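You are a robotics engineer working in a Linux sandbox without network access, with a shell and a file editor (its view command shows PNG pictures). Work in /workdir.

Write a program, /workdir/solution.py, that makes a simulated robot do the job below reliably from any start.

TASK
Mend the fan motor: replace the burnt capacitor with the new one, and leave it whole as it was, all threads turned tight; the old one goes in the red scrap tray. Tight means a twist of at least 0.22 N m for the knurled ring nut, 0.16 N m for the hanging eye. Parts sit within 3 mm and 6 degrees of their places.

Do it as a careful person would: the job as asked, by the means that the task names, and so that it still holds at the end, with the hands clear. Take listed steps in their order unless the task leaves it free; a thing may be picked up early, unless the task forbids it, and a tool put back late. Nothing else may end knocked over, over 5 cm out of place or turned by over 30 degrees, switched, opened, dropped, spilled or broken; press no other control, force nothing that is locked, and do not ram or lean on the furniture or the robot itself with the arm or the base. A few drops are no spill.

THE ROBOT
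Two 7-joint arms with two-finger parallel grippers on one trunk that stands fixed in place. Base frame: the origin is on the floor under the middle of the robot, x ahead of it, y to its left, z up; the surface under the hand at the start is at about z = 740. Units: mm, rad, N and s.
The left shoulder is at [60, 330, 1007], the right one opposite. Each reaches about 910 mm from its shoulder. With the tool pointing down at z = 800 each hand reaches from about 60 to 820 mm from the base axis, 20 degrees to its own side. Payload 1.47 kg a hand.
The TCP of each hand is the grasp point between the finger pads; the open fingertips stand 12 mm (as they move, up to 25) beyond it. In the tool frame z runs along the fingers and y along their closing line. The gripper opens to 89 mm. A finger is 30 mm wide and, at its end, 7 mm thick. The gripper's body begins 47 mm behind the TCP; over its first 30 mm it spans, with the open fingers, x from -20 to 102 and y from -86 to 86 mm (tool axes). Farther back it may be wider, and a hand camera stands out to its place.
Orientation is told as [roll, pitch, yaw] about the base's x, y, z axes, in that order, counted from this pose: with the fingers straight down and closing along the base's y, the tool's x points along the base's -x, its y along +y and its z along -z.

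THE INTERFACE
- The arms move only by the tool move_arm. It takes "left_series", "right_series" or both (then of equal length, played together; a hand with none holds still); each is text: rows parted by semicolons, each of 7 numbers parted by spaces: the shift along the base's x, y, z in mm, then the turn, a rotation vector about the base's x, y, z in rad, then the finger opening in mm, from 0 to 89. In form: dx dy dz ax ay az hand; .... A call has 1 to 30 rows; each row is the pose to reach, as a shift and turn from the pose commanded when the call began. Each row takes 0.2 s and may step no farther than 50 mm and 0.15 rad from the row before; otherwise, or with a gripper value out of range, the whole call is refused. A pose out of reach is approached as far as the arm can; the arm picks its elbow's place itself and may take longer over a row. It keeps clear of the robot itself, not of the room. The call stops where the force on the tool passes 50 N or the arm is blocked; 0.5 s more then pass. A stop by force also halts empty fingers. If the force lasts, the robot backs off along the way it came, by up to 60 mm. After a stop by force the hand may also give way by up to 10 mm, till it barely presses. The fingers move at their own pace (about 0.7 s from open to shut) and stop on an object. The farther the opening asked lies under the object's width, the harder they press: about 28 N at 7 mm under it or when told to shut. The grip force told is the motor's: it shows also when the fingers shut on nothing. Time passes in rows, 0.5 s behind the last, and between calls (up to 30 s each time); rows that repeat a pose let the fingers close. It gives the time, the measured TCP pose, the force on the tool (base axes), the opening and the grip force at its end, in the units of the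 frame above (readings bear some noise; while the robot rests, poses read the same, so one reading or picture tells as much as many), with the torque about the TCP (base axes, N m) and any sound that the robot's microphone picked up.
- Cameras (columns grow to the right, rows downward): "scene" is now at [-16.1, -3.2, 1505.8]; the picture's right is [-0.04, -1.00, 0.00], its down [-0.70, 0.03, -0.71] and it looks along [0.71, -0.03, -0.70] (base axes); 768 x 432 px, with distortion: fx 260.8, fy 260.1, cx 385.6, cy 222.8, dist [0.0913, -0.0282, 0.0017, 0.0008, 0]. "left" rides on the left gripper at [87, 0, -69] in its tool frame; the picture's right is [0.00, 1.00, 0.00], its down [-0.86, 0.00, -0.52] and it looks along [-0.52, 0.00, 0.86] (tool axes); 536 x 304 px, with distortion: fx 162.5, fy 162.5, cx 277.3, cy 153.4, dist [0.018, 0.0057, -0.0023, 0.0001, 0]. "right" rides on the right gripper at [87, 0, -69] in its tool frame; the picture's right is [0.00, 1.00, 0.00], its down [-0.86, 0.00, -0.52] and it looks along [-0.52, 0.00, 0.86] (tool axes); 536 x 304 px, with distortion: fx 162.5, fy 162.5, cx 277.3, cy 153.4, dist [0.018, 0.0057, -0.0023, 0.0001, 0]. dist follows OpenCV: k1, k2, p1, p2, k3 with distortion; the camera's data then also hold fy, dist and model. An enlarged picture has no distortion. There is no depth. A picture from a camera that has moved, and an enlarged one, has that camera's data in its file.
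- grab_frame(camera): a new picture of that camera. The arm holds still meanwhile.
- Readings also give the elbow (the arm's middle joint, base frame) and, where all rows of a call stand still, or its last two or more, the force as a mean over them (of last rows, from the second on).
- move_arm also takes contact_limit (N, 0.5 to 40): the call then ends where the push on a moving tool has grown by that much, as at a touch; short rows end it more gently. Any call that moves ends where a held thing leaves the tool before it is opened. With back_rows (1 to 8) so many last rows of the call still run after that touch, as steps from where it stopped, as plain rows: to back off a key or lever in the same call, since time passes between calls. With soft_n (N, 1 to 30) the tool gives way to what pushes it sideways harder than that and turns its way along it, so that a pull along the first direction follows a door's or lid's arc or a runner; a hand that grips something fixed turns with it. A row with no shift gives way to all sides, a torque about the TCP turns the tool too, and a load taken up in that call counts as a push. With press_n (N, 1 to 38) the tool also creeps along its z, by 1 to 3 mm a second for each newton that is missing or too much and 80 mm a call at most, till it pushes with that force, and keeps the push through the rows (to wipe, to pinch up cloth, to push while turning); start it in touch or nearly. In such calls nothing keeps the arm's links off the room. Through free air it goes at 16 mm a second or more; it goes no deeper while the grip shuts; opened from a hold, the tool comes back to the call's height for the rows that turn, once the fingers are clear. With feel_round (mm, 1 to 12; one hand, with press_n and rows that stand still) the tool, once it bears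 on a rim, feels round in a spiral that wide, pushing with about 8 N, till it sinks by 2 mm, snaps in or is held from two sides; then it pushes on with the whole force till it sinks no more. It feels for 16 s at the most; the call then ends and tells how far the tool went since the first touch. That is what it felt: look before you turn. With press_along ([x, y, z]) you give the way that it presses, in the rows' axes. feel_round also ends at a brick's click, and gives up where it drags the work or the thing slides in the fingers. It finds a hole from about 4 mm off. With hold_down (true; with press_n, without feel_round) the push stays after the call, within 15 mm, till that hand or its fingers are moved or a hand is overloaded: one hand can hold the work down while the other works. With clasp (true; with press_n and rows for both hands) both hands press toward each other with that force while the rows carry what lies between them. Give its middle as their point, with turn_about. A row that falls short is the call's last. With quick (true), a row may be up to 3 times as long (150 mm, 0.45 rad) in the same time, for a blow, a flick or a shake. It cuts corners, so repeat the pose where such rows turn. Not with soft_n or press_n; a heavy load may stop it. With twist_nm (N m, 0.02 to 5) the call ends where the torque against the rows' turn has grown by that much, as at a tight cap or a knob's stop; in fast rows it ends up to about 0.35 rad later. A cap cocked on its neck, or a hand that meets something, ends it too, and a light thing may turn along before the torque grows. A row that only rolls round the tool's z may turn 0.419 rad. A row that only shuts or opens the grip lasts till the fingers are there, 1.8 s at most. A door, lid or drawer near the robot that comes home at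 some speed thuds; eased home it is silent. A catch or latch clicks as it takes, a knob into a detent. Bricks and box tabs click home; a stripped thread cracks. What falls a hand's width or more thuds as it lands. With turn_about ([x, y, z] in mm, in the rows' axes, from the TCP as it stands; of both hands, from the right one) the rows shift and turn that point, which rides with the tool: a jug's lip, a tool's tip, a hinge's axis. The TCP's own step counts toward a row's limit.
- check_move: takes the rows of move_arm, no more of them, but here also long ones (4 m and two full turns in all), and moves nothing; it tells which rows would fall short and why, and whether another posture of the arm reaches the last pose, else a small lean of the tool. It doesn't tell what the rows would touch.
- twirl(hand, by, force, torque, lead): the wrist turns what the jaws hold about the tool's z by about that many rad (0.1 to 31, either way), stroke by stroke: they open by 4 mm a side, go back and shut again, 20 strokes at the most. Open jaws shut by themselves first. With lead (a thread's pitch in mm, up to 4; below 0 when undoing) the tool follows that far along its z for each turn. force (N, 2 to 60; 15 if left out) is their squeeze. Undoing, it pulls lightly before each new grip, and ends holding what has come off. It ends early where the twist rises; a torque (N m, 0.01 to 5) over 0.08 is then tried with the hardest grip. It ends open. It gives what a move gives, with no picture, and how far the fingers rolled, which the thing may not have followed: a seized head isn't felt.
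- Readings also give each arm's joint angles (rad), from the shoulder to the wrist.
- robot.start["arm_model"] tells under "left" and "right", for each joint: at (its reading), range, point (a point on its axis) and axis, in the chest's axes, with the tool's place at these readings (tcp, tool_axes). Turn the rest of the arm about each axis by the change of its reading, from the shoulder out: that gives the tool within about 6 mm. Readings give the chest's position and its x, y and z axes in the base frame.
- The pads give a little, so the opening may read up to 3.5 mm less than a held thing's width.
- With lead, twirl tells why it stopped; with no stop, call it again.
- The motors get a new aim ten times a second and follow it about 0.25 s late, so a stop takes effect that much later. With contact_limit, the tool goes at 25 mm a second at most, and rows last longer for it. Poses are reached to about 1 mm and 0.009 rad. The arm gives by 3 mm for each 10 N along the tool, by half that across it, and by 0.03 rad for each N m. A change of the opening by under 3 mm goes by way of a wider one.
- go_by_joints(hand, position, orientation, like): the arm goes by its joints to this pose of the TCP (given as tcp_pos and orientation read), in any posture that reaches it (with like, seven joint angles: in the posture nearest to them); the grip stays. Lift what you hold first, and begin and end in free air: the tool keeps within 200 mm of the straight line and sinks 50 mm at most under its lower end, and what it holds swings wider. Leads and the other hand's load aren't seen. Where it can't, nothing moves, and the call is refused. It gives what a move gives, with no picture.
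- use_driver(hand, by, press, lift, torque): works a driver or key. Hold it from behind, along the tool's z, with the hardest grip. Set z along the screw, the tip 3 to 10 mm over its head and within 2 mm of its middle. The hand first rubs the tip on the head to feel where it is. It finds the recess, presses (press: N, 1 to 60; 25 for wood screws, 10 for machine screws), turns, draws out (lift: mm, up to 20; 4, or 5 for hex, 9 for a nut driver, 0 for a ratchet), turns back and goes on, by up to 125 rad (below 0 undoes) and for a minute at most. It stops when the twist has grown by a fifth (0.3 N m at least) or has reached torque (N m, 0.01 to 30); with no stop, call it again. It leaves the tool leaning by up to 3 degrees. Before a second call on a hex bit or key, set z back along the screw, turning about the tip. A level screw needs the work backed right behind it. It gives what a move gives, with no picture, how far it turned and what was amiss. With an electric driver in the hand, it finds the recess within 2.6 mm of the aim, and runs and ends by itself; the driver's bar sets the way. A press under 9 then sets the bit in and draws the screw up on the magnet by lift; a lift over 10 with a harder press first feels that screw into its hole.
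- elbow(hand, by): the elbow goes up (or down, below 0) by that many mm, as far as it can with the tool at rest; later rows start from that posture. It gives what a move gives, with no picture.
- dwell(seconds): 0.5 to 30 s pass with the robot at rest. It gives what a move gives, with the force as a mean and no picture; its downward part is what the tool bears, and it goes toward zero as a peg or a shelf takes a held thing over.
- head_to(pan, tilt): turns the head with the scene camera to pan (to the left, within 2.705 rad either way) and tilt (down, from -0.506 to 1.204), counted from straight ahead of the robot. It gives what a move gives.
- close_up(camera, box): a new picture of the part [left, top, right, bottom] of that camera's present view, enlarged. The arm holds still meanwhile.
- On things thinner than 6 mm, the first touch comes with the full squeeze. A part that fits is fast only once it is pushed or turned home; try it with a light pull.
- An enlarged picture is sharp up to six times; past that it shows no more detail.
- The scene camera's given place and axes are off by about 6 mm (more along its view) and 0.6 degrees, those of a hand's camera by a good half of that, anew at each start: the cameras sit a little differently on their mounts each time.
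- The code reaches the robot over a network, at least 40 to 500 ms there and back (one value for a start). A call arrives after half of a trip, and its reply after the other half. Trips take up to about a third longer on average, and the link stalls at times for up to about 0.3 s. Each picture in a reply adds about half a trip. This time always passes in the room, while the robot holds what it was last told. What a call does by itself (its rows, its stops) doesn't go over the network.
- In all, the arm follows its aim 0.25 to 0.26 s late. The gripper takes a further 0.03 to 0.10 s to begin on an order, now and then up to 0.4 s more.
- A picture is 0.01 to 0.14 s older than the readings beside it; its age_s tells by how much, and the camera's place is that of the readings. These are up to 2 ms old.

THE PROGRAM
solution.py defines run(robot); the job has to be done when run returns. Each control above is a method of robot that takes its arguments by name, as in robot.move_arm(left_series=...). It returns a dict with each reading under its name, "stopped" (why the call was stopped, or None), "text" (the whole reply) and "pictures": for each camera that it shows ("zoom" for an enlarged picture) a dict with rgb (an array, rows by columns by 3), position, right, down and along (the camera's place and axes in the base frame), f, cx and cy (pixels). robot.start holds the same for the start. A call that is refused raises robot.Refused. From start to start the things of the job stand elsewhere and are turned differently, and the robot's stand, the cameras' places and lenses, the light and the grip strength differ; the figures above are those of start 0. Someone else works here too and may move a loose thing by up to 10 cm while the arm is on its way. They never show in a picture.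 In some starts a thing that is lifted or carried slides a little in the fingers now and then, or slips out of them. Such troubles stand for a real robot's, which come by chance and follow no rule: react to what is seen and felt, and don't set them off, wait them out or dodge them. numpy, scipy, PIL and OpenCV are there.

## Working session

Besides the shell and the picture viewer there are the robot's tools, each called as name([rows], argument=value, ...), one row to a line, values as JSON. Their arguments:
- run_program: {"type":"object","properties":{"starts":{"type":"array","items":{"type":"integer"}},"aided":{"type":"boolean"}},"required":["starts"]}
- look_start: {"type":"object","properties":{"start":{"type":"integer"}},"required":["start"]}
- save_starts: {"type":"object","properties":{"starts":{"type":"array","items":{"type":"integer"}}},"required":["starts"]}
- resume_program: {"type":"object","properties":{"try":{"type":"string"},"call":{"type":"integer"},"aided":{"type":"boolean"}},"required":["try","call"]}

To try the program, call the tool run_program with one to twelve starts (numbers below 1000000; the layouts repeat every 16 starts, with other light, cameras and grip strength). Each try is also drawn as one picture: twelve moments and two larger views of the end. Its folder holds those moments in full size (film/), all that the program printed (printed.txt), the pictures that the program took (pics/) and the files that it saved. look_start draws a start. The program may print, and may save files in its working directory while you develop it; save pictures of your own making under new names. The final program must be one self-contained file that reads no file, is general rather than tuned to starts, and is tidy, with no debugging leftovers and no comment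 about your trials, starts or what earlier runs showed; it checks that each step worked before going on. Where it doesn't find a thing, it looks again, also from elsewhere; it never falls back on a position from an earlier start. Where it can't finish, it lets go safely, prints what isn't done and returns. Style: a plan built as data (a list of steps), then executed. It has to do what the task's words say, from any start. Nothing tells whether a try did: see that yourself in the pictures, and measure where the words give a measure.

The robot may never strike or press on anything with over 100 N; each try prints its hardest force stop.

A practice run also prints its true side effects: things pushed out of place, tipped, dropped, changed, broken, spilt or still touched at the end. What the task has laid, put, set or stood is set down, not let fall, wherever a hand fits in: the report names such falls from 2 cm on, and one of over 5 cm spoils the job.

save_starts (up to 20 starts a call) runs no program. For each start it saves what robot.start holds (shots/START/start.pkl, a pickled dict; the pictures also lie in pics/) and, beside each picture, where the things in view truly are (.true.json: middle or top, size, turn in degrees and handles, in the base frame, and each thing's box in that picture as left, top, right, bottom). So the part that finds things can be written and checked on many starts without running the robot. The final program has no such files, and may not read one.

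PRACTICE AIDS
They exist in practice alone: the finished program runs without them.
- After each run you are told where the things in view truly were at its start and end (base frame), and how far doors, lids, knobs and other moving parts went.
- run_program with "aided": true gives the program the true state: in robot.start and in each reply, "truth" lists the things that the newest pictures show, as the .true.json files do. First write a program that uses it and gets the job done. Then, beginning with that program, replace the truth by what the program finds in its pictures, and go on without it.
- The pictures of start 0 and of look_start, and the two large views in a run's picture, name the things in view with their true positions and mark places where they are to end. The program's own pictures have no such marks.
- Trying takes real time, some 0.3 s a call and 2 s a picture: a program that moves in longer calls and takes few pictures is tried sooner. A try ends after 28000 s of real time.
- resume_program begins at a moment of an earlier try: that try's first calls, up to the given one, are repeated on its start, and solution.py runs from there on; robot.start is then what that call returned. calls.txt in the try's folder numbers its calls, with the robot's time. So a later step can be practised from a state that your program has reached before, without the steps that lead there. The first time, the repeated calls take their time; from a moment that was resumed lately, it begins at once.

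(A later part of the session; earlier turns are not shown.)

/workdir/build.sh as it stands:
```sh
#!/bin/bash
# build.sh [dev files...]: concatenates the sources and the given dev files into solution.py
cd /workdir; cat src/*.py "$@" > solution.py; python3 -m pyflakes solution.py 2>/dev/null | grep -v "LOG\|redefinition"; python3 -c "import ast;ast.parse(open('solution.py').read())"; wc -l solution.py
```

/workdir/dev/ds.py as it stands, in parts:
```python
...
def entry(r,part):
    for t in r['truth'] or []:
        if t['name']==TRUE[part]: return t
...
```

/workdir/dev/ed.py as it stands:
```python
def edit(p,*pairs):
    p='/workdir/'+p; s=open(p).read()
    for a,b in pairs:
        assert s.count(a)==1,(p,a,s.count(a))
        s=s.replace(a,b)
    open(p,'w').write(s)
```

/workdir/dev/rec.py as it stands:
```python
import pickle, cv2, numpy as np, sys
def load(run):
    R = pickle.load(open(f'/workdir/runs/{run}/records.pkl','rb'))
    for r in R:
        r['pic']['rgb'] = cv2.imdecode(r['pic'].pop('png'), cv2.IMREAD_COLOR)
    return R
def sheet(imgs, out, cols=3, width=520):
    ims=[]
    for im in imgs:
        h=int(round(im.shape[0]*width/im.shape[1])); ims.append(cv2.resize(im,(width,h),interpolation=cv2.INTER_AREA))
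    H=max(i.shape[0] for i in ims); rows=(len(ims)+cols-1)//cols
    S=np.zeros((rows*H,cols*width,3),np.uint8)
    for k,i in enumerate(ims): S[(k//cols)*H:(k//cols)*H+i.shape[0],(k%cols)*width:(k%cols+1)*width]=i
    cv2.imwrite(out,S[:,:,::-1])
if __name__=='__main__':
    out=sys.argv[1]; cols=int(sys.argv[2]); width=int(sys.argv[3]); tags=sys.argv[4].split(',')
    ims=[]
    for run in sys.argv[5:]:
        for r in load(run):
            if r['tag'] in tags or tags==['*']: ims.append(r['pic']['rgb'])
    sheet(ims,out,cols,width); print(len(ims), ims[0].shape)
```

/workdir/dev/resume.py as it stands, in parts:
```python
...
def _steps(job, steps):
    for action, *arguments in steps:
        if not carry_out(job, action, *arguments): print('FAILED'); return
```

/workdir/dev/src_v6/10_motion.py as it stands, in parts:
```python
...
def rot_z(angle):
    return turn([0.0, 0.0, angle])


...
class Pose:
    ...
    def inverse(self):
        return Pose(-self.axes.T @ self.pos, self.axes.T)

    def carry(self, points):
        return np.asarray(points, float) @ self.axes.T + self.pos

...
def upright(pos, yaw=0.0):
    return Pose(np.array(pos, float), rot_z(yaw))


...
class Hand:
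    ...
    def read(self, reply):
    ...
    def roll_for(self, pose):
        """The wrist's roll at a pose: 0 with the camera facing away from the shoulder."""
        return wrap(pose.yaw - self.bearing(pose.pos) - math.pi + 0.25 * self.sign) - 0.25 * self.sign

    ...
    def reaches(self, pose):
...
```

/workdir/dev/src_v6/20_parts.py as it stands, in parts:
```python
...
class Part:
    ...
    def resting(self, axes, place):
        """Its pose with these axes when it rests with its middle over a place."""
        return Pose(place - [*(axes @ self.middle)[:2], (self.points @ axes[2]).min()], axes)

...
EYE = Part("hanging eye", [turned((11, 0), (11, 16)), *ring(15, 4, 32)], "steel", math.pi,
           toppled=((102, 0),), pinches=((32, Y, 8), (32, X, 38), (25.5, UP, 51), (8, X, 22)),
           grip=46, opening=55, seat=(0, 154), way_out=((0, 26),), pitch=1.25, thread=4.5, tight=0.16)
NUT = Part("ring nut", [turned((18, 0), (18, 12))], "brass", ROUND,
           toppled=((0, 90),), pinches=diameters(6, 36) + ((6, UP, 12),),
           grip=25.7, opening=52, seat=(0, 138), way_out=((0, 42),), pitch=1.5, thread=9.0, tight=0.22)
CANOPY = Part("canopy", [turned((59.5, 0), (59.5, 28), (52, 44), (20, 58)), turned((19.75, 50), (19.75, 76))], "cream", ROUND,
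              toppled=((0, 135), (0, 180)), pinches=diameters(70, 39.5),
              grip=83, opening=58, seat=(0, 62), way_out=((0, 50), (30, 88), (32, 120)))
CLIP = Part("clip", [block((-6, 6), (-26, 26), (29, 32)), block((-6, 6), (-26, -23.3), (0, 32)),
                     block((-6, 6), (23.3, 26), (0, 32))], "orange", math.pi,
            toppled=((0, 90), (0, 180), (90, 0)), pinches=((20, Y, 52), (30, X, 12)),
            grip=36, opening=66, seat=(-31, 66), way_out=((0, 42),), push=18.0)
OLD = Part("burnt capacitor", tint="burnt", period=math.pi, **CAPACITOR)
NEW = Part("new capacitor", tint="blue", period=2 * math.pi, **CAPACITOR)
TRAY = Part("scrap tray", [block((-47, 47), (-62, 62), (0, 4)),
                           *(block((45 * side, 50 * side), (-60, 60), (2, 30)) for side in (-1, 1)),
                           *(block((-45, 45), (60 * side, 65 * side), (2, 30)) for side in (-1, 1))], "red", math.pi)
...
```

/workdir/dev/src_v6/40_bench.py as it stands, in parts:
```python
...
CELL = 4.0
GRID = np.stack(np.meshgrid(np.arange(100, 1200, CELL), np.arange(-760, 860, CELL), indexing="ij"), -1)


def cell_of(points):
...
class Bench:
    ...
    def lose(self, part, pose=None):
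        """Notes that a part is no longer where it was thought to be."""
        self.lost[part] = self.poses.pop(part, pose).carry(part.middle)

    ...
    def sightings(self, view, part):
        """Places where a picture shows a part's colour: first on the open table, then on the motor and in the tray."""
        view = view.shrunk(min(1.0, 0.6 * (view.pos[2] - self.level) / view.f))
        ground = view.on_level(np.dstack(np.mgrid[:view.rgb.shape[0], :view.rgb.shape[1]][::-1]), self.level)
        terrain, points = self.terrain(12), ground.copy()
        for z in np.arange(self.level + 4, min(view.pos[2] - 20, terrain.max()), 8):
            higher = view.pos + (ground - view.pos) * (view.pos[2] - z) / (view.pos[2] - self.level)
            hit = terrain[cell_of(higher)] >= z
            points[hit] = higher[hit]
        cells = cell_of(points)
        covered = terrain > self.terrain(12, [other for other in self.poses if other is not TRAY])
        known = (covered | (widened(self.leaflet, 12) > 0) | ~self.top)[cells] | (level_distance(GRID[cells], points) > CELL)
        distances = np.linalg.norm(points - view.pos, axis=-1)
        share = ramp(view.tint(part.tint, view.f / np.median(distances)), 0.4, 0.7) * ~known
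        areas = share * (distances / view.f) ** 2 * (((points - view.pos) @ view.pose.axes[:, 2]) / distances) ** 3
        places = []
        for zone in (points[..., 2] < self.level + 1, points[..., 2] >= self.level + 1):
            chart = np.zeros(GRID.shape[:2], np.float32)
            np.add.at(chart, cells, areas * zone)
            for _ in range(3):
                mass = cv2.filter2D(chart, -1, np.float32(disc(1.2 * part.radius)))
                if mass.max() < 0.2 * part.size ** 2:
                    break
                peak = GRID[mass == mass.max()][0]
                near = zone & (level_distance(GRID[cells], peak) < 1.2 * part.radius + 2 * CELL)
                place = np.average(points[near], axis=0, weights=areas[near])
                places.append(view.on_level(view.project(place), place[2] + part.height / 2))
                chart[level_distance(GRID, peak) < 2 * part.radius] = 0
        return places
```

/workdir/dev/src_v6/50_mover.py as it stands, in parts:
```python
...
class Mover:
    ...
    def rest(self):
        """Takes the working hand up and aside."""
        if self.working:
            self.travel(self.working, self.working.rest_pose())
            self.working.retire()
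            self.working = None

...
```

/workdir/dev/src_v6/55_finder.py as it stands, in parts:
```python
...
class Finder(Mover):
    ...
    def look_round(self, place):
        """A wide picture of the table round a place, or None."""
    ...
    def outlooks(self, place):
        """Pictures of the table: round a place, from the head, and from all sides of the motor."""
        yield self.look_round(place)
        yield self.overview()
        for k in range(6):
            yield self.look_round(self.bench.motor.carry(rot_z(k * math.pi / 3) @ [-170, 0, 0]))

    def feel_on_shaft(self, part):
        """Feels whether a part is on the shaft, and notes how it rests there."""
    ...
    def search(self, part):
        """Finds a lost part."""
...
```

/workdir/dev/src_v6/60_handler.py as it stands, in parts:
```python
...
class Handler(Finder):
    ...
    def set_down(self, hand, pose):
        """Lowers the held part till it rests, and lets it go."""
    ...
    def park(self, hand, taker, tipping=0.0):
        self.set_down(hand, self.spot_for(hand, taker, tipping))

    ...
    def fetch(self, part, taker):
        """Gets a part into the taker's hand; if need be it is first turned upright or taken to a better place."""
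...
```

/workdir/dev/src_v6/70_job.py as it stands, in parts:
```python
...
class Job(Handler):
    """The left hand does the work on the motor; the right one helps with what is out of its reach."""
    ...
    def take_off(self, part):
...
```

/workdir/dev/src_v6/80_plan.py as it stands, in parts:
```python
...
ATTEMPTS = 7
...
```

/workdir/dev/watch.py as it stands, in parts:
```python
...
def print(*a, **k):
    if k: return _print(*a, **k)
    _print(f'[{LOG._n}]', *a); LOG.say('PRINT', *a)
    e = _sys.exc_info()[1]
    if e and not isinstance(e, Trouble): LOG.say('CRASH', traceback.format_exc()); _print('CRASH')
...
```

```bash
cd /workdir; python3 - <<'E'
exec(open('/workdir/dev/ds.py').read())
for run,part in (('044_start18',CANOPY),('044_start31',CANOPY),('044_start33',NUT),('044_start1',NUT)):
    R=load(run); seen=[(r['n'],r['camera'],entry(r,part)['centre'],entry(r,part).get('tilt')) for r in R if r['truth'] and entry(r,part)]
    print(run,seen[-3:])
E
```

```text
044_start18 [(530, 'left', [155.0, 113.0, 778.0], 0), (532, 'left', [155.0, 113.0, 778.0], 0), (534, 'left', [155.0, 113.0, 778.0], 0)]
044_start31 [(541, 'left', [176.0, 135.0, 775.0], 116), (543, 'left', [176.0, 135.0, 775.0], 116), (545, 'left', [176.0, 135.0, 775.0], 116)]
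044_start33 [(322, 'left', [170.0, 328.0, 754.0], 90), (324, 'left', [170.0, 327.0, 754.0], 90), (326, 'left', [170.0, 327.0, 754.0], 90)]
044_start1 [(321, 'left', [-270.0, -2284.0, 18.0], 90), (323, 'left', [-270.0, -2284.0, 18.0], 90), (325, 'left', [-270.0, -2284.0, 18.0], 90)]
```

View /workdir/runs/044_start18/film.png

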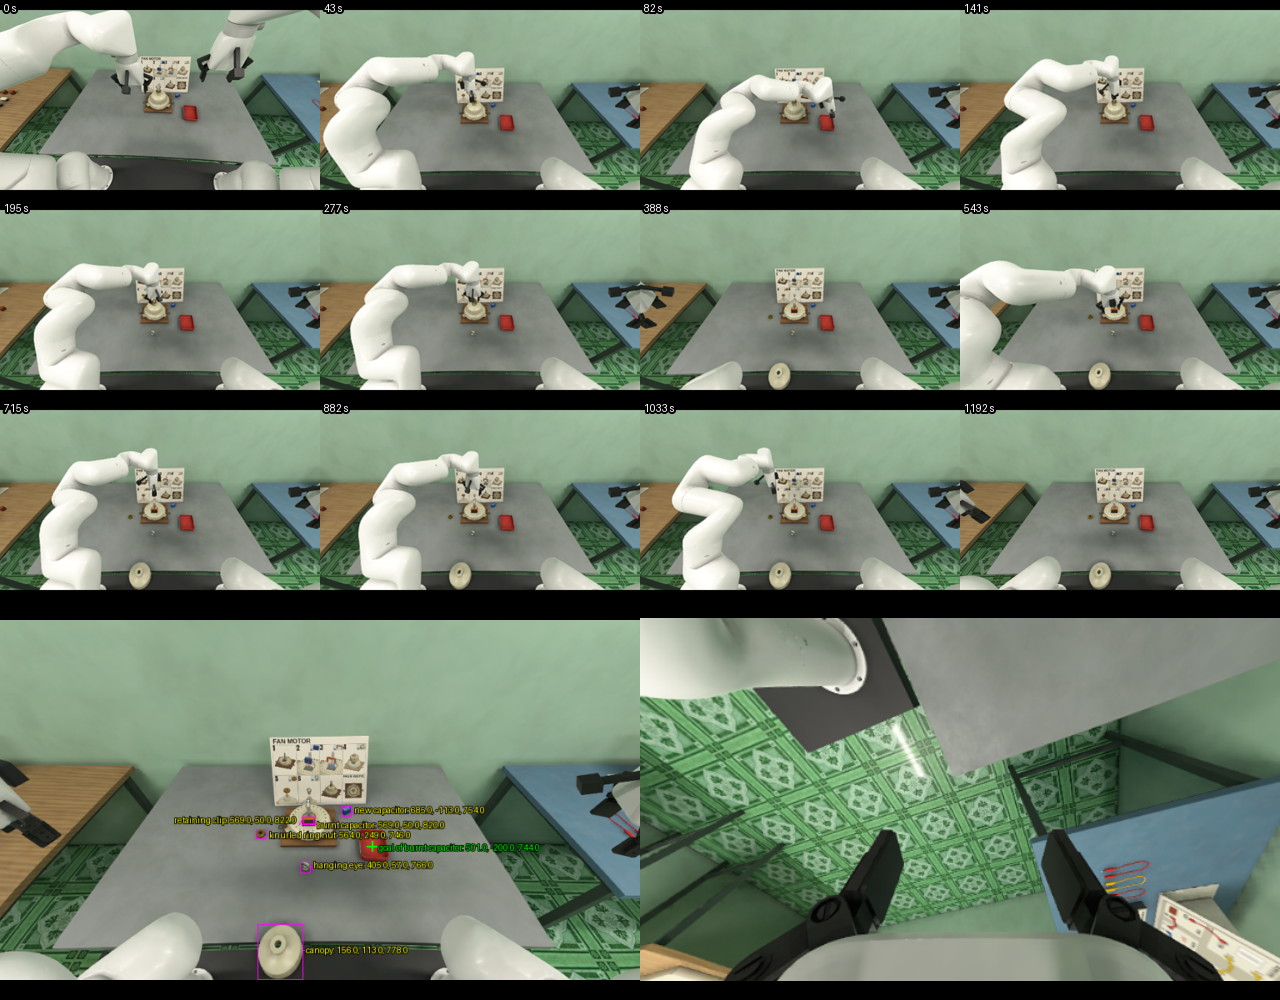

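```bash
cd /workdir; python3 - <<'E'
exec(open('/workdir/dev/ed.py').read())
edit('src/40_bench.py',
("""np.arange(-760, 860, CELL), indexing="ij"), -1)
""","""np.arange(-760, 860, CELL), indexing="ij"), -1)
PLATE = (GRID[..., 0] < 230) & (np.abs(GRID[..., 1]) < 220)  # between the arms, level with the table: parts can roll on to it
"""),
("| ~self.top)[cells]","| ~(self.top | PLATE))[cells]"))
edit('src/55_finder.py',
('''round a place, from the head, and from all sides of the motor."""''','''round a place, from the head, from all sides of the motor, and close to the robot."""'''),
("""[-170, 0, 0]))
""","""[-170, 0, 0]))
        yield self.look_round(GRID[PLATE].mean(0) + [60, 0])
"""))
E
cat dev/r_b.py | head -60; cat dev/resume.py; cat dev/canopy.sh
```

```text
_rng = np.random.default_rng(5)
def _overturn(job):
    hand = job.left
    job.search(CANOPY)
    if job.bench.on_seat(CANOPY): job.take_off(CANOPY)
    else: job.fetch(CANOPY, hand)
    spots = [s for s in job.bench.spots(95) if 330 < level_distance(s, hand.shoulder) < 620]
    terrain = job.bench.terrain(15)
    for k in range(4000):
        spot, yaw = spots[_rng.integers(len(spots))], _rng.uniform(0, 6.28)
        axes = tool_pose([0, 0, 0], yaw, 1.35).axes
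        pose = CANOPY.resting(axes @ hand.hold.axes, spot)
        tool = pose @ hand.hold.inverse()
        if abs(hand.roll_for(tool)) > 1.0 and abs(hand.roll_for(tool)) < 2.3 and Grasp(hand, hand.hold.inverse(), 40, 89).fits(pose, terrain): break
    job.travel(hand, tool.shifted(25 * UP))
    hand.lower(30)
    hand.load = None; hand.set_grip(89); hand.shift(-70 * tool.axes[:, 2] * [1, 1, 0] + 20 * UP); hand.shift(120 * UP)
    job.bench.lose(CANOPY, pose)
    job.search(CANOPY)
Job.overturn = _overturn; _overturn.__name__ = 'overturn'
def _righted(job):
    job.fetch(CANOPY, job.left); job.park(job.left, job.left)
Job.righted = _righted; _righted.__name__ = 'righted'
def run(robot):
    global ATTEMPTS; ATTEMPTS = 2
    job = Job(robot)
    _steps(job, [(Job.survey,), (Job.measure_motor,), (Job.note_eye,), (Job.search, NEW), (Job.search, TRAY), (Job.put_aside, EYE), (Job.put_aside, NUT),
       (Job.overturn,), (Job.righted,), (Job.overturn,), (Job.righted,), (Job.overturn,), (Job.righted,), (Job.rest,)])

# dev only: rebuilds the job's state at a resumed moment of a logged try
import re as _re2, pickle as _pk
def _resumed_job(robot, run, poses):
    pictures = {}
    for c in ('scene', 'left', 'right'):
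        pictures.update(robot.grab_frame(camera=c)['pictures'])
    robot.start = dict(robot.dwell(seconds=0.5), pictures=pictures)
    job = Job(robot)
    recs = _pk.load(open(f'/workdir/runs/{run}/records.pkl', 'rb'))
    def pic(r): return dict(r['pic'], rgb=cv2.imdecode(r['pic']['png'], cv2.IMREAD_COLOR))
    r = recs[1]; job.head.grey = recs[-1]['extra']['grey']
    view = View(pic(r), pose_of(r['pic']), job.head.grey)
    job.head.learn_grey(job.bench.cells()[40:175:4, 90:290:4].reshape(-1, 3), view)
    job.bench.chart(view)
    for hand in job.hands:
        mine = [r for r in recs if r['camera'] == hand.side]
        if not mine: continue
        r, cam = mine[-1], job.cameras[hand]
        cam.grey = r['extra']['grey']; reading = pose_of(r['pic'])
        reading = Pose(np.array(r['state'][hand.side + '_tcp_pos']) + reading.axes @ (cam.mount.pos @ cam.mount.axes), reading.axes)
        cam.error = reading.inverse() @ Pose(*r['extra']['view'])
    m = _re2.search(r'MOTOR (\[[^\]]*\])', open(f'/workdir/runs/{run}/log.txt').read())
    job.bench.poses.clear(); job.bench.place_motor(upright(eval(m.group(1))), poses)
    job.working = min(job.hands, key=lambda hand: hand.pos[2])
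    return job
def _steps(job, steps):
    for action, *arguments in steps:
        if not carry_out(job, action, *arguments): print('FAILED'); return
for r in "$@"; do echo $r; grep "FIT canopy\|PICK can\|DRAG\|===== [or]\|PRINT" $r/log.txt | sed 's/levels.*score/s/; s/ERR.*true//; s/cpu.*//; s/, /,/g; s/FIT canopy . views \[[^]]*\]//; s/   # //; s/ s .* f [0-9.]*//; s/tool \[[^]]*\]//; s/PICK canopy//; s/ at \[.*//' | uniq | tr '\n' '|' | sed 's/=====/\n/g; s/  */ /g' | cut -c1-700; echo; done
```

```bash
cd /workdir; cat > dev/r_c.py <<'E'

_rng = np.random.default_rng(5)
def _strayed(job, part):
    global _rng
    hand = job.left
    job.take_off(part)
    for k in range(400):
        spot = np.array([_rng.uniform(140, 165), _rng.uniform(0, 130), job.bench.level])
        pose = part.resting(rot_z(_rng.uniform(0, 6.28)), spot)
        tool = pose @ hand.hold.inverse()
        if hand.reaches(tool) and abs(hand.roll_for(tool)) < 2.3 and tool.carry([87, 0, -69])[0] > 120: break
    job.set_down(hand, pose)
    job.bench.poses[part] = upright([*(job.bench.motor.pos[:2] - [160, 0]), job.bench.level])
    job.bench.lose(part)
    job.rest()
Job.strayed = _strayed; _strayed.__name__ = 'strayed'
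def _back(job, part):
    job.fetch(part, job.left); job.park(job.left, job.left)
Job.back = _back; _back.__name__ = 'back'
def run(robot):
    global ATTEMPTS, _rng; ATTEMPTS = 2
    _rng = np.random.default_rng(int(robot.start['pictures']['scene']['f'] * 100))
    job = Job(robot)
    _steps(job, [(Job.survey,), (Job.measure_motor,), (Job.note_eye,), (Job.search, NEW), (Job.search, TRAY),
       (Job.strayed, EYE), (Job.back, EYE), (Job.strayed, NUT), (Job.back, NUT), (Job.strayed, CANOPY), (Job.back, CANOPY), (Job.see_socket,),
       (Job.strayed, CLIP), (Job.back, CLIP), (Job.strayed, OLD), (Job.back, OLD), (Job.rest,)])
E
./build.sh dev/watch.py dev/resume.py dev/r_c.py dev/log.py
```

```text
1846 solution.py
```

run_program(starts=[18,33,4], aided=true)

```text
start 18: the program ran to its end; ended at 458 s after 237 calls; force stops 0; side effects: none; picture: runs/047_start18/film.png
truly, at the start (base frame, mm): canopy middle [600.0, 50.0, 840.0], turned -90.0 degrees; new capacitor middle [685.0, -113.0, 754.0], turned -58.0 degrees; knurled ring nut middle [600.0, 50.0, 884.0], turned -90.0 degrees; hanging eye middle [600.0, 50.0, 920.0], turned -90.0 degrees; fan scrap tray top [501.0, -200.0, 744.0], turned 177.0 degrees
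truly, at the end (base frame, mm): canopy middle [600.0, 50.0, 840.0], turned -90.0 degrees; new capacitor middle [685.0, -113.0, 754.0], turned -58.0 degrees; knurled ring nut middle [200.0, 45.0, 52.0], turned 146.0 degrees; hanging eye middle [275.0, 120.0, 766.0], turned 115.0 degrees; fan scrap tray top [501.0, -200.0, 744.0], turned 177.0 degrees; red scrap tray middle [501.0, -200.0, 755.0], turned 177.0 degrees
[211] Trouble: the fingers missed the ring nut.
[237] Trouble: the ring nut is nowhere to be seen.
[237] FAILED

start 33: the program ran to its end; ended at 595 s after 319 calls; force stops 0; side effects: none; picture: runs/047_start33/film.png
truly, at the start (base frame, mm): canopy middle [600.0, 150.0, 840.0], turned -90.0 degrees; new capacitor middle [496.0, -126.0, 754.0], turned -133.0 degrees; knurled ring nut middle [600.0, 150.0, 884.0], turned -90.0 degrees; hanging eye middle [600.0, 150.0, 920.0], turned -90.0 degrees; fan scrap tray top [642.0, -92.0, 744.0], turned 92.0 degrees
truly, at the end (base frame, mm): canopy middle [339.0, 263.0, 778.0], turned -26.0 degrees; new capacitor middle [496.0, -126.0, 754.0], turned -133.0 degrees; retaining clip middle [444.0, 110.0, 746.0], turned -33.0 degrees; knurled ring nut middle [276.0, 136.0, 746.0], turned 35.0 degrees; hanging eye middle [293.0, 39.0, 766.0], turned 119.0 degrees; burnt capacitor middle [569.0, 150.0, 820.0], turned -90.0 degrees; fan scrap tray top [642.0, -92.0, 744.0], turned 92.0 degrees; red scrap tray middle [642.0, -92.0, 755.0], turned 92.0 degrees
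[274] Trouble: the canopy slipped out of the fingers.
[319] Trouble: the clip slipped out of the fingers.
[319] Trouble: Part(name='clip', pieces=[array([[ -6., -26.,  29.],
       [ -6., -26.,  32.],
       [ -6.,  26.,  29.],
       [ -6.,  26.,  32.],
       [  6., -26.,  29.],
       [  6., -26.,  32.],
       [  6.,  26.,  29.],
       [  6.,  26.,  32.]]), array([[ -6. , -26. ,   0. ],
       [ -6. , -26. ,  32. ],
       [ -6. , -23.3,   0. ],
       [ -6. , -23.3,  32. ],
       [  6. , -26. ,   0. ],
       [  6. , -26. ,  32. ],
       [  6. , -23.3,   0. ],
       [  6. , -23.3,  32. ]]), array([[-6. , 23.3,  0. ],
       [-6. , 23.3, 32. ],
       [-6. , 26. ,  0. ],
       [-6. , 26. , 32. ],
       [ 6. , 23.3,  0. ],
       [ 6. , 23.3, 32. ],
       [ 6. , 26. ,  0. ],
       [ 6. , 26. , 32. ]])], tint='orange', period=3.141592653589793, toppled=((0, 90), (0, 180), (90, 0)), pinches=((20, array([0., 1., 0.]), 52), (30, array([1., 0., 0.]), 12)), grip=36, opening=66, seat=(-31, 66), way_out=((0, 42),), push=18.0, pitch=0.0, thread=0.0, tight=0.0).
CRASH
[319] FAILED

start 4: the program ran to its end; ended at 1118 s after 484 calls; force stops 0; side effects: none; picture: runs/047_start4/film.png
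truly, at the start (base frame, mm): canopy middle [600.0, 250.0, 840.0], turned -90.0 degrees; new capacitor middle [600.0, 50.0, 754.0], turned 164.0 degrees; knurled ring nut middle [600.0, 250.0, 884.0], turned -90.0 degrees; hanging eye middle [600.0, 250.0, 920.0], turned -90.0 degrees; fan scrap tray top [560.0, -54.0, 744.0], turned -180.0 degrees
truly, at the end (base frame, mm): 
[347] Trouble: the ring nut slipped out of the fingers.
[458] Trouble: the clip is nowhere to be seen.
[484] Trouble: the clip is nowhere to be seen.
[484] FAILED
```

```bash
cd /workdir; for s in 18 33 4; do echo "== $s"; grep "=====\|FIT\|PRINT\|PICK\|SET\|SIGHT" runs/047_start$s/log.txt | sed 's/, /,/g; s/   # //; s/cpu.*//; s/levels \[[^]]*\]//' | cut -c1-170 | sed -n '/strayed/,$p' | head -60; done
```

```text
== 18
===== strayed hanging eye
SET hanging eye [159.4,117.5,740.2] yaw -1.15
===== back hanging eye
FIT hanging eye 2 views [432.1,-1.7,740.2] tilt 0  score -0.50 o 0.06 f 0.30 BAD ERR [272.1,-118.7,-0.3] yaw -72 true tilt 0 at [160.0,117.0,766.0] 
SIGHT hanging eye [[190.0,116.0,766.0],[212.0,-49.0,766.0],[647.0,-357.0,766.0],[499.0,-111.0,780.0],[555.0,-124.0,787.0],[519.0,122.0,809.0]] ilt 0 at [159.0,117.0,766.0
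FIT hanging eye 2 views [159.6,117.6,740.2] tilt 0  score 0.90 o 0.72 f 0.77 GOOD ERR [-0.4,0.6,-0.3] yaw 1 true tilt 0 at [160.0,117.0,766.0] 
FIT hanging eye 2 views [159.9,117.0,740.2] tilt 0  score 0.83 o 0.68 f 0.77 GOOD ERR [-0.1,0.0,-0.3] yaw 1 true tilt 0 at [160.0,117.0,766.0] 
FIT hanging eye 2 views [160.2,117.2,740.2] tilt 0  score 0.81 o 0.64 f 0.76 GOOD ERR [0.2,0.2,-0.3] yaw 1 true tilt 0 at [160.0,117.0,766.0] 
PICK hanging eye left tool [0.0,0.0,46.0] lean 0.00 width 8 tipping 0.00
SET hanging eye [276.0,120.0,740.2] yaw 2.00
===== strayed ring nut
SET ring nut [162.4,65.0,740.2] yaw 0.19
===== back ring nut
FIT ring nut 2 views [414.7,-22.2,740.2] tilt 0  score -0.33 o 0.00 f 0.25 BAD ERR [251.7,-86.2,1.2] yaw 3 true tilt 34 at [163.0,64.0,745.0] 
SIGHT ring nut [[161.0,65.0,746.0]] ilt 35 at [163.0,64.0,745.0]
FIT ring nut 2 views [162.6,63.8,740.2] tilt 0  score 1.61 o 0.52 f 0.90 GOOD ERR [-0.4,-0.2,1.2] yaw 2 true tilt 35 at [163.0,64.0,745.0] 
FIT ring nut 2 views [162.7,63.5,740.2] tilt 0  score 1.59 o 0.51 f 0.89 GOOD ERR [-0.3,-0.5,1.2] yaw 5 true tilt 36 at [163.0,64.0,745.0] 
PICK ring nut left tool [0.0,0.0,25.7] lean 0.00 width 36 tipping 0.00
PRINT Trouble: the fingers missed the ring nut.
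FIT ring nut 2 views [104.5,101.4,758.2] tilt 90  score -0.33 o 0.04 f 0.00 BAD  
SIGHT ring nut [] ilt 180 at [200.0,45.0,52.0]
SIGHT ring nut [] ilt 180 at [200.0,45.0,52.0]
SIGHT ring nut [] 
SIGHT ring nut [] ilt 180 at [200.0,45.0,52.0]
SIGHT ring nut [] ilt 180 at [200.0,45.0,52.0]
SIGHT ring nut [] ilt 180 at [200.0,45.0,52.0]
SIGHT ring nut [] ilt 180 at [200.0,45.0,52.0]
SIGHT ring nut [] ilt 180 at [200.0,45.0,52.0]
SIGHT ring nut [] ilt 180 at [200.0,45.0,52.0]
PRINT Trouble: the ring nut is nowhere to be seen.
PRINT FAILED
== 33
===== strayed hanging eye
SET hanging eye [153.7,40.3,740.2] yaw -1.08
===== back hanging eye
FIT hanging eye 2 views [494.6,86.1,754.3] tilt 102  score -0.42 o 0.04 f 0.33 BAD ERR [319.2,31.7,-17.0] yaw 7 true tilt 0 at [155.0,40.0,766.0] 
SIGHT hanging eye [[189.0,50.0,766.0],[656.0,-229.0,766.0],[712.0,-283.0,766.0],[575.0,-47.0,787.0],[518.0,108.0,813.0],[564.0,250.0,800.0]] tilt 0 at [155.0,40.0,766.0]
FIT hanging eye 2 views [154.4,39.3,740.2] tilt 0  score 0.98 o 0.81 f 0.77 GOOD ERR [-0.6,-0.7,-0.3] yaw 1 true tilt 0 at [155.0,40.0,766.0] 
FIT hanging eye 2 views [154.7,39.5,740.2] tilt 0  score 0.78 o 0.68 f 0.77 GOOD ERR [-0.3,-0.5,-0.3] yaw 1 true tilt 0 at [155.0,40.0,766.0] 
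FIT hanging eye 2 views [154.6,39.5,740.2] tilt 0  score 0.80 o 0.79 f 0.77 GOOD ERR [-0.4,0.5,-0.3] yaw 0 true tilt 0 at [155.0,39.0,766.0] 
PICK hanging eye left tool [0.0,0.0,46.0] lean 0.00 width 8 tipping 0.00
SET hanging eye [292.0,40.0,740.2] yaw 2.07
===== strayed ring nut
SET ring nut [153.0,75.1,740.2] yaw 2.18
===== back ring nut
FIT ring nut 2 views [502.8,88.5,740.2] tilt 0  score -0.32 o 0.01 f 0.25 BAD ERR [347.8,13.5,0.2] yaw 7 true tilt 0 at [155.0,75.0,746.0] 
SIGHT ring nut [] tilt 0 at [155.0,75.0,746.0]
SIGHT ring nut [] tilt 0 at [155.0,75.0,746.0]
SIGHT ring nut [[158.0,75.0,746.0]] tilt 0 at [155.0,75.0,746.0]
FIT ring nut 2 views [155.0,74.7,740.2] tilt 0  score 1.34 o 0.70 f 0.76 GOOD ERR [-0.0,-0.3,0.2] yaw -5 true tilt 0 at [155.0,75.0,746.0] 
FIT ring nut 2 views [155.5,74.7,740.2] tilt 0  score 0.49 o 0.59 f 0.51 GOOD ERR [0.5,-0.3,0.2] yaw 6 true tilt 0 at [155.0,75.0,746.0] 
PICK ring nut left tool [0.0,0.0,25.7] lean 0.00 width 36 tipping 0.00
SET ring nut [276.0,136.0,740.2] yaw 0.02
===== strayed canopy
SET canopy [159.2,127.6,740.2] yaw 1.12
===== back canopy
FIT canopy 2 views [555.0,95.6,740.2] tilt 0  score -0.16 o 0.11 f 0.53 BAD ERR [395.0,-34.4,0.2] yaw -5 true tilt 0 at [160.0,130.0,778.0] 
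SIGHT canopy [[198.0,137.0,778.0],[557.0,155.0,849.0]] ilt 0 at [160.0,130.0,778.0]
FIT canopy 2 views [157.3,130.7,740.2] tilt 0  score 1.18 o 0.69 f 0.94 GOOD ERR [-2.7,-0.3,0.2] yaw -5 true tilt 0 at [160.0,131.0,778.0] 
FIT canopy 2 views [157.3,130.6,740.2] tilt 0  score 1.29 o 0.66 f 0.96 GOOD ERR [-2.7,-0.4,0.2] yaw 1 true tilt 0 at [160.0,131.0,778.0] 
FIT canopy 2 views [157.9,131.0,740.2] tilt 0  score 1.26 o 0.67 f 0.93 GOOD ERR [-2.1,-0.0,0.2] yaw -7 true tilt 0 at [160.0,131.0,778.0] 
PICK canopy left tool [0.0,0.0,83.0] lean 0.00 width 39.5 tipping 0.00
SET canopy [340.0,264.0,740.2] yaw -0.16
PRINT Trouble: the canopy slipped out of the fingers.
FIT canopy 2 views [239.5,171.1,747.4] tilt 6  score 0.99 o 0.62 f 0.90 GOOD ERR [-0.4,-0.0,1.2] yaw -1 true tilt 6 at [237.0,174.0,784.0] 
FIT canopy 2 views [233.0,170.9,740.2] tilt 0  score 0.92 o 0.39 f 0.95 GOOD ERR [-4.0,-3.1,-5.8] yaw 7 true tilt 6 at [237.0,174.0,784.0] 
FIT canopy 2 views [233.5,170.4,740.2] tilt 0  score 0.89 o 0.38 f 0.93 BAD ERR [-3.5,-3.6,-5.8] yaw 2 true tilt 6 at [237.0,174.0,784.0] 
FIT canopy 2 views [239.1,170.5,747.5] tilt 7  score 1.13 o 0.54 f 0.92 GOOD ERR [-2.1,-1.0,1.2] yaw -6 true tilt 6 at [237.0,174.0,784.0] 
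PICK canopy left tool [0.0,0.0,83.0] lean 0.13 width 39.5 tipping 0.00
SET canopy [340.0,264.0,740.2] yaw -0.01
===== see_socket
===== strayed clip
SET clip [148.9,88.8,740.2] yaw 2.61
PRINT Trouble: the clip slipped out of the fingers.
PRINT Trouble: Part(name='clip',pieces=[array([[ -6.,-26., 29.],
PRINT FAILED
== 4
===== strayed hanging eye
SET hanging eye [161.1,6.6,740.2] yaw -0.19
===== back hanging eye
FIT hanging eye 2 views [501.9,222.6,740.2] tilt 0  score -0.29 o 0.02 f 0.33 BAD ERR [319.9,216.6,10.7] yaw -41 true tilt 49 at [182.0,6.0,755.0] 
SIGHT hanging eye [[192.0,26.0,766.0],[398.0,44.0,766.0],[391.0,-253.0,766.0],[535.0,39.0,780.0],[486.0,267.0,800.0],[541.0,274.0,923.0]] tilt 49 at [182.0,7.0,755.0]
FIT hanging eye 2 views [165.5,52.6,739.9] tilt 2  score 0.13 o 0.38 f 0.70 BAD ERR [-16.9,44.3,10.4] yaw -56 true tilt 53 at [182.0,9.0,755.0] 
FIT hanging eye 2 views [450.6,-14.0,740.2] tilt 0  score -0.35 o 0.01 f 0.30 BAD ERR [263.6,-32.0,21.7] yaw -3 true tilt 90 at [187.0,18.0,744.0] 
FIT hanging eye 2 views [392.4,-316.3,740.2] tilt 0  score -0.50 o 0.01 f 0.30 BAD ERR [205.4,-334.3,21.7] yaw -41 true tilt 90 at [187.0,18.0,744.0] 
FIT hanging eye 2 views [530.8,1.0,752.4] tilt 100  score -0.08 o 0.28 f 0.50 BAD ERR [368.7,-20.0,4.0] yaw 7 true tilt 90 at [187.0,18.0,744.0] 
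FIT hanging eye 2 views [526.2,289.0,738.6] tilt 5  score -0.03 o 0.40 f 0.43 BAD ERR [338.3,269.2,20.1] yaw -32 true tilt 90 at [187.0,18.0,744.0] 
FIT hanging eye 2 views [523.3,220.9,753.1] tilt 4  score 0.03 o 0.39 f 0.56 BAD ERR [337.8,203.9,34.5] yaw 17 true tilt 90 at [187.0,18.0,744.0] 
SIGHT hanging eye [[397.0,-439.0,766.0],[312.0,-440.0,766.0],[505.0,-438.0,766.0],[488.0,201.0,802.0],[524.0,311.0,821.0],[557.0,143.0,802.0]] ilt 90 at [187.0,18.0,744.0
FIT hanging eye 2 views [398.5,-469.8,740.2] tilt 0  score 0.17 o 0.30 f 0.74 BAD ERR [211.5,-487.8,21.7] yaw -38 true tilt 90 at [187.0,18.0,744.0] 
FIT hanging eye 2 views [328.4,-450.3,754.3] tilt 102  score 0.25 o 0.27 f 0.78 BAD ERR [117.2,-474.4,5.0] yaw 10 true tilt 90 at [187.0,18.0,744.0] 
FIT hanging eye 1 views [510.3,-477.2,740.2] tilt 0  score 0.20 o 0.29 f 0.77 BAD ERR [323.3,-495.2,21.7] yaw 6 true tilt 90 at [187.0,18.0,744.0] 
FIT hanging eye 2 views [548.8,173.9,740.2] tilt 0  score -0.13 o 0.23 f 0.50 BAD ERR [361.8,155.9,21.7] yaw 28 true tilt 90 at [187.0,18.0,744.0] 
FIT hanging eye 2 views [554.3,331.0,739.7] tilt 2  score -0.03 o 0.25 f 0.58 BAD ERR [366.8,312.5,21.2] yaw -36 true tilt 90 at [187.0,18.0,744.0] 
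FIT hanging eye 2 views [594.9,126.8,740.7] tilt 1  score -0.00 o 0.31 f 0.56 BAD ERR [408.5,109.0,22.1] yaw -86 true tilt 90 at [187.0,18.0,744.0] 
SIGHT hanging eye [[541.0,430.0,766.0],[858.0,-20.0,766.0],[752.0,617.0,766.0],[525.0,30.0,781.0],[483.0,277.0,802.0],[553.0,152.0,797.0]] ilt 90 at [187.0,18.0,744.0]
FIT hanging eye 2 views [604.1,385.0,753.6] tilt 101  score -0.23 o 0.16 f 0.53 BAD ERR [392.6,361.8,4.8] yaw 41 true tilt 90 at [187.0,18.0,744.0] 
FIT hanging eye 2 views [802.0,25.2,740.2] tilt 0  score -0.33 o 0.01 f 0.30 BAD ERR [615.0,7.2,21.7] yaw 62 true tilt 90 at [187.0,18.0,744.0] 
FIT hanging eye 2 views [802.6,554.6,740.2] tilt 0  score -0.30 o 0.01 f 0.35 BAD ERR [615.6,536.6,21.7] yaw 54 true tilt 90 at [187.0,18.0,744.0] 
SIGHT hanging eye [[775.0,-314.0,766.0],[630.0,-156.0,766.0],[868.0,-320.0,766.0],[539.0,20.0,784.0],[505.0,176.0,802.0],[586.0,-71.0,793.0]] ilt 90 at [187.0,18.0,744.0]
FIT hanging eye 1 views [747.1,-358.0,740.2] tilt 0  score -0.28 o 0.02 f 0.30 BAD ERR [560.1,-376.0,21.7] yaw -66 true tilt 90 at [187.0,18.0,744.0] 
FIT hanging eye 2 views [623.9,-110.9,740.2] tilt 3  score -0.02 o 0.32 f 0.47 BAD ERR [437.7,-127.5,21.7] yaw -29 true tilt 90 at [187.0,18.0,744.0] 
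FIT hanging eye 1 views [854.4,-289.4,740.2] tilt 0  score -0.33 o 0.19 f 0.31 BAD ERR [667.4,-307.4,21.7] yaw 16 true tilt 90 at [187.0,18.0,744.0] 
FIT hanging eye 2 views [584.4,13.6,740.2] tilt 0  score -0.25 o 0.22 f 0.45 BAD ERR [397.4,-4.4,21.7] yaw 81 true tilt 90 at [187.0,18.0,744.0] 
FIT hanging eye 2 views [554.4,165.7,740.3] tilt 2  score 0.04 o 0.36 f 0.57 BAD ERR [366.6,147.7,21.8] yaw 48 true tilt 90 at [187.0,18.0,744.0] 
FIT hanging eye 2 views [635.3,-83.4,740.2] tilt 0  score -0.09 o 0.25 f 0.46 BAD ERR [448.3,-101.4,21.7] yaw -11 true tilt 90 at [187.0,18.0,744.0] 
SIGHT hanging eye [[230.0,25.0,766.0],[474.0,-336.0,766.0],[228.0,-62.0,766.0],[708.0,223.0,807.0],[629.0,14.0,780.0],[620.0,141.0,795.0]] ilt 90 at [187.0,18.0,744.0]
FIT hanging eye 2 views [163.4,14.6,754.3] tilt 102  score 0.95 o 0.70 f 0.78 GOOD ERR [1.3,-1.8,5.0] yaw -0 true tilt 90 at [187.0,18.0,744.0] 
FIT hanging eye 2 views [162.7,13.3,754.3] tilt 102  score 1.03 o 0.60 f 0.77 GOOD ERR [0.5,-2.0,5.0] yaw 2 true tilt 90 at [187.0,18.0,744.0] 
FIT hanging eye 2 views [162.3,12.4,754.3] tilt 102  score 1.00 o 0.59 f 0.77 BAD ERR [0.0,-2.3,5.0] yaw 4 true tilt 90 at [187.0,18.0,744.0] 
FIT hanging eye 2 views [164.2,21.3,754.3] tilt 102  score 0.99 o 0.64 f 0.78 GOOD ERR [1.9,0.1,5.0] yaw -12 true tilt 90 at [187.0,18.0,744.0] 
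PICK hanging eye left tool [-0.0,22.6,30.5] lean 0.60 width 38 tipping 1.70
SET hanging eye [292.0,24.0,740.2] yaw 1.95
FIT hanging eye 2 views [304.3,21.4,740.2] tilt 0  score 0.84 o 0.68 f 0.76 GOOD ERR [0.3,0.4,-0.3] yaw 0 true tilt 0 at [304.0,21.0,766.0] 
PICK hanging eye left tool [0.0,0.0,46.0] lean 0.00 width 8 tipping 0.00
SET hanging eye [308.0,24.0,740.2] yaw 1.91
===== strayed ring nut
SET ring nut [141.3,98.8,740.2] yaw 0.11
===== back ring nut
FIT ring nut 2 views [469.5,171.4,740.2] tilt 0  score -0.36 o -0.00 f 0.25 BAD ERR [328.5,74.4,0.2] yaw -6 true tilt 0 at [141.0,97.0,746.0] 
SIGHT ring nut [[143.0,101.0,746.0]] tilt 0 at [141.0,97.0,746.0]
FIT ring nut 2 views [141.3,97.3,740.2] tilt 0  score 0.87 o 0.55 f 0.67 GOOD ERR [0.3,0.3,0.2] yaw 7 true tilt 0 at [141.0,97.0,746.0] 
FIT ring nut 2 views [141.6,96.6,740.2] tilt 0  score 0.84 o 0.62 f 0.63 GOOD ERR [0.6,-0.4,0.2] yaw 7 true tilt 0 at [141.0,97.0,746.0] 
PICK ring nut left tool [0.0,0.0,25.7] lean 0.00 width 36 tipping 0.00
SET ring nut [276.0,120.0,740.2] yaw -0.03
PRINT Trouble: the ring nut slipped out of the fingers.
FIT ring nut 2 views [261.5,118.9,740.2] tilt 0  score 1.43 o 0.73 f 0.72 GOOD ERR [0.5,-0.1,0.2] yaw -0 true tilt 0 at [261.0,119.0,746.0] 
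FIT ring nut 2 views [261.5,119.2,740.2] tilt 0  score 1.33 o 0.62 f 0.74 GOOD ERR [0.5,0.2,0.2] yaw -1 true tilt 0 at [261.0,119.0,746.0] 
PICK ring nut left tool [0.0,0.0,25.7] lean 0.00 width 36 tipping 0.00
SET ring nut [276.0,120.0,740.2] yaw -0.04
===== strayed canopy
SET canopy [161.0,102.7,740.2] yaw 2.65
===== back canopy
FIT canopy 2 views [568.5,250.7,806.7] tilt 135  score 0.18 o 0.22 f 0.89 BAD ERR [394.0,126.9,2.0] yaw -2 true tilt 0 at [160.0,101.0,778.0] 
SIGHT canopy [[176.0,111.0,778.0],[528.0,276.0,838.0]] ilt 0 at [160.0,101.0,778.0]
FIT canopy 2 views [161.5,99.2,740.2] tilt 0  score 1.08 o 0.46 f 0.97 GOOD ERR [1.5,-1.8,0.2] yaw 5 true tilt 0 at [160.0,101.0,778.0] 
FIT canopy 2 views [158.7,101.1,740.2] tilt 0  score 1.44 o 0.76 f 0.97 GOOD ERR [-1.3,0.1,0.2] yaw 5 true tilt 0 at [160.0,101.0,778.0] 
```

```bash
cd /workdir; grep "=====\|FIT\|PRINT\|PICK\|SET\|SIGHT" runs/047_start4/log.txt | sed 's/, /,/g; s/   # //; s/cpu.*//; s/levels \[[^]]*\]//' | cut -c1-170 | sed -n '/strayed clip/,$p' | head -14; grep -n "SET clip" -A6 runs/047_start4/log.txt | sed 's/ j=\[[^]]*\]//' | cut -c1-200
```

```text
===== strayed clip
SET clip [157.8,13.9,740.2] yaw -2.69
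===== back clip
FIT clip 2 views [507.9,201.7,740.2] tilt 0  score -0.52 o 0.02 f 0.00 BAD  
SIGHT clip [] 
SIGHT clip [] 
SIGHT clip [] 
SIGHT clip [] 
SIGHT clip [] 
SIGHT clip [] 
SIGHT clip [] 
SIGHT clip [] 
SIGHT clip [] lt 180 at [173.0,-17.0,62.0]
PRINT Trouble: the clip is nowhere to be seen.
501:   # SET clip [157.8, 13.9, 740.2] yaw -2.69
502-424 t=988.8 l [1: 0 0 5.5 0 0 0 0] p=[567.9, 250.7, 890.1] o=[0.002, -0.002, -0.009] F=[-0.5, -1.1, 0.4] T=[-0.01, 0.01, -0.01] op=52.0 j7=-3.01  
503-425 t=990.0 l [2: -19.8 -11.8 0.315 -0.0006 -0.0002 0.18 0] p=[548.7, 238.7, 891.6] o=[0.002, -0.003, 0.174] F=[0.2, -0.1, -0.1] T=[0.0, -0.01, 0.01] op=52.0 j7=-2.79  
504-426 t=994.8 l [20: -312 -180 -72.2 -0.0044 -0.0004 2.73 0] p=[235.9, 58.6, 817.9] o=[-0.002, 0.004, 2.906] F=[0.1, 0.2, 0.5] T=[-0.03, -0.01, 0.01] op=52.0 j7=0.61  
505-427 t=996.5 l [5: -77.6 -44.4 -16.5 -0.0047 0.0057 0.684 0] p=[158.0, 15.4, 800.9] o=[0.01, -0.002, -2.691] F=[0.1, -0.6, -0.3] T=[0.0, 0.01, 0.0] op=52.0 j7=1.51  
506-428 t=999.7 l [15: -0 -0 -36.5 0 0 0 0]{'contact_limit': 4.0} p=[158.8, 14.1, 776.5] o=[0.009, -0.002, -2.693] F=[-0.4, 0.1, 0.7] T=[0.01, 0.04, -0.01] op=52.0 j7=1.63 STOP row 13 changed by as mu
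507-429 t=1000.8 l [1: 0 0 0 0 0 0 64] p=[158.6, 14.5, 776.2] o=[0.004, 0.0, -2.691] F=[-0.6, -0.1, 0.3] T=[0.03, -0.01, -0.01] op=63.9 j7=1.64  
```

View /workdir/runs/047_start4/film.png

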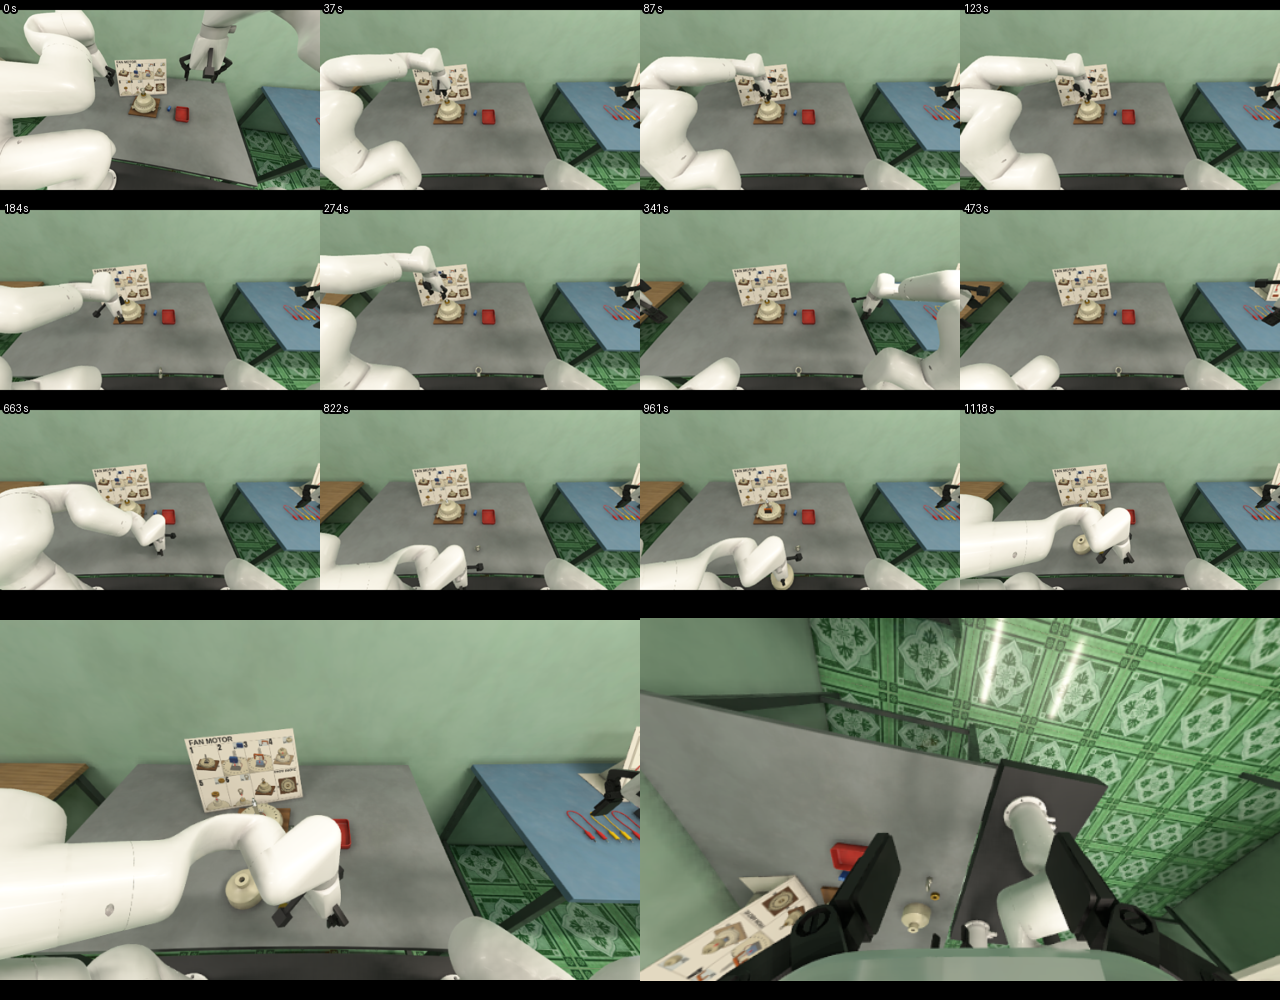

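```bash
cd /workdir; python3 - <<'E'
import glob,re
rows=[]
for f in sorted(glob.glob('runs/0[234]*/log.txt')):
    L=open(f).read().split('\n'); step=''
    m=next((re.search(r'MOTOR \[([^\]]*)\].* at \[([^\]]*)\]',l) for l in L if 'MOTOR' in l and ' at [' in l),None)
    for i,l in enumerate(L):
        if '=====' in l: step=l.split('===== ')[1]
        if step=='mount clip' and re.search(r'\[7: -0 -0 -16 ',l):
            p=eval(re.search(r'p=(\[[^\]]*\])',l).group(1)); o=eval(re.search(r'o=(\[[^\]]*\])',l).group(1))
            nxt=L[i+1:i+4]
            feel=any('feel_round' in k for k in nxt); snap=any('snap' in k and 'snapped' not in k for k in [l]+nxt)
            y0=round(p[1]/50)*50; x0=round((p[0]+31)/50)*50-31
            rows.append((f[5:-8],round(p[0]-x0,1),round(p[1]-y0,1),p[2],o,'snap' in l,feel,snap))
print(len(rows), 'snap at once',sum(r[5] for r in rows),'feel',sum(r[6] for r in rows))
for r in rows:
    if not r[5]: print(r)
import numpy as np
a=np.array([r[1:3] for r in rows if r[5]]); print(a.mean(0),a.std(0),a.min(0),a.max(0))
E
```

```text
62 snap at once 54 feel 6
('024_start58', 0.7, 1.3, 850.5, [0.0, 0.002, -0.005], False, False, True)
('025_start41', 1.0, -1.2, 849.0, [0.007, 0.0, 0.0], False, True, True)
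('027_start64', 0.0, -1.1, 850.1, [0.007, -0.007, 0.007], False, True, True)
('032_start0', 0.2, -0.9, 852.5, [0.002, -0.009, 0.0], False, True, True)
('034_start3', -0.6, -1.1, 849.7, [-0.002, 0.0, 0.0], False, True, True)
('040_start0', -0.8, 0.3, 852.9, [0.004, -0.006, -0.005], False, False, True)
('044_start8', 0.1, -1.1, 850.8, [-0.003, -0.005, 0.0], False, True, True)
('046_start76', 0.8, -0.7, 851.3, [-0.005, -0.007, -0.003], False, True, False)
[-0.05       -0.12222222] [0.51702497 0.15234788] [-1.  -0.4] [1.4 0.2]
```

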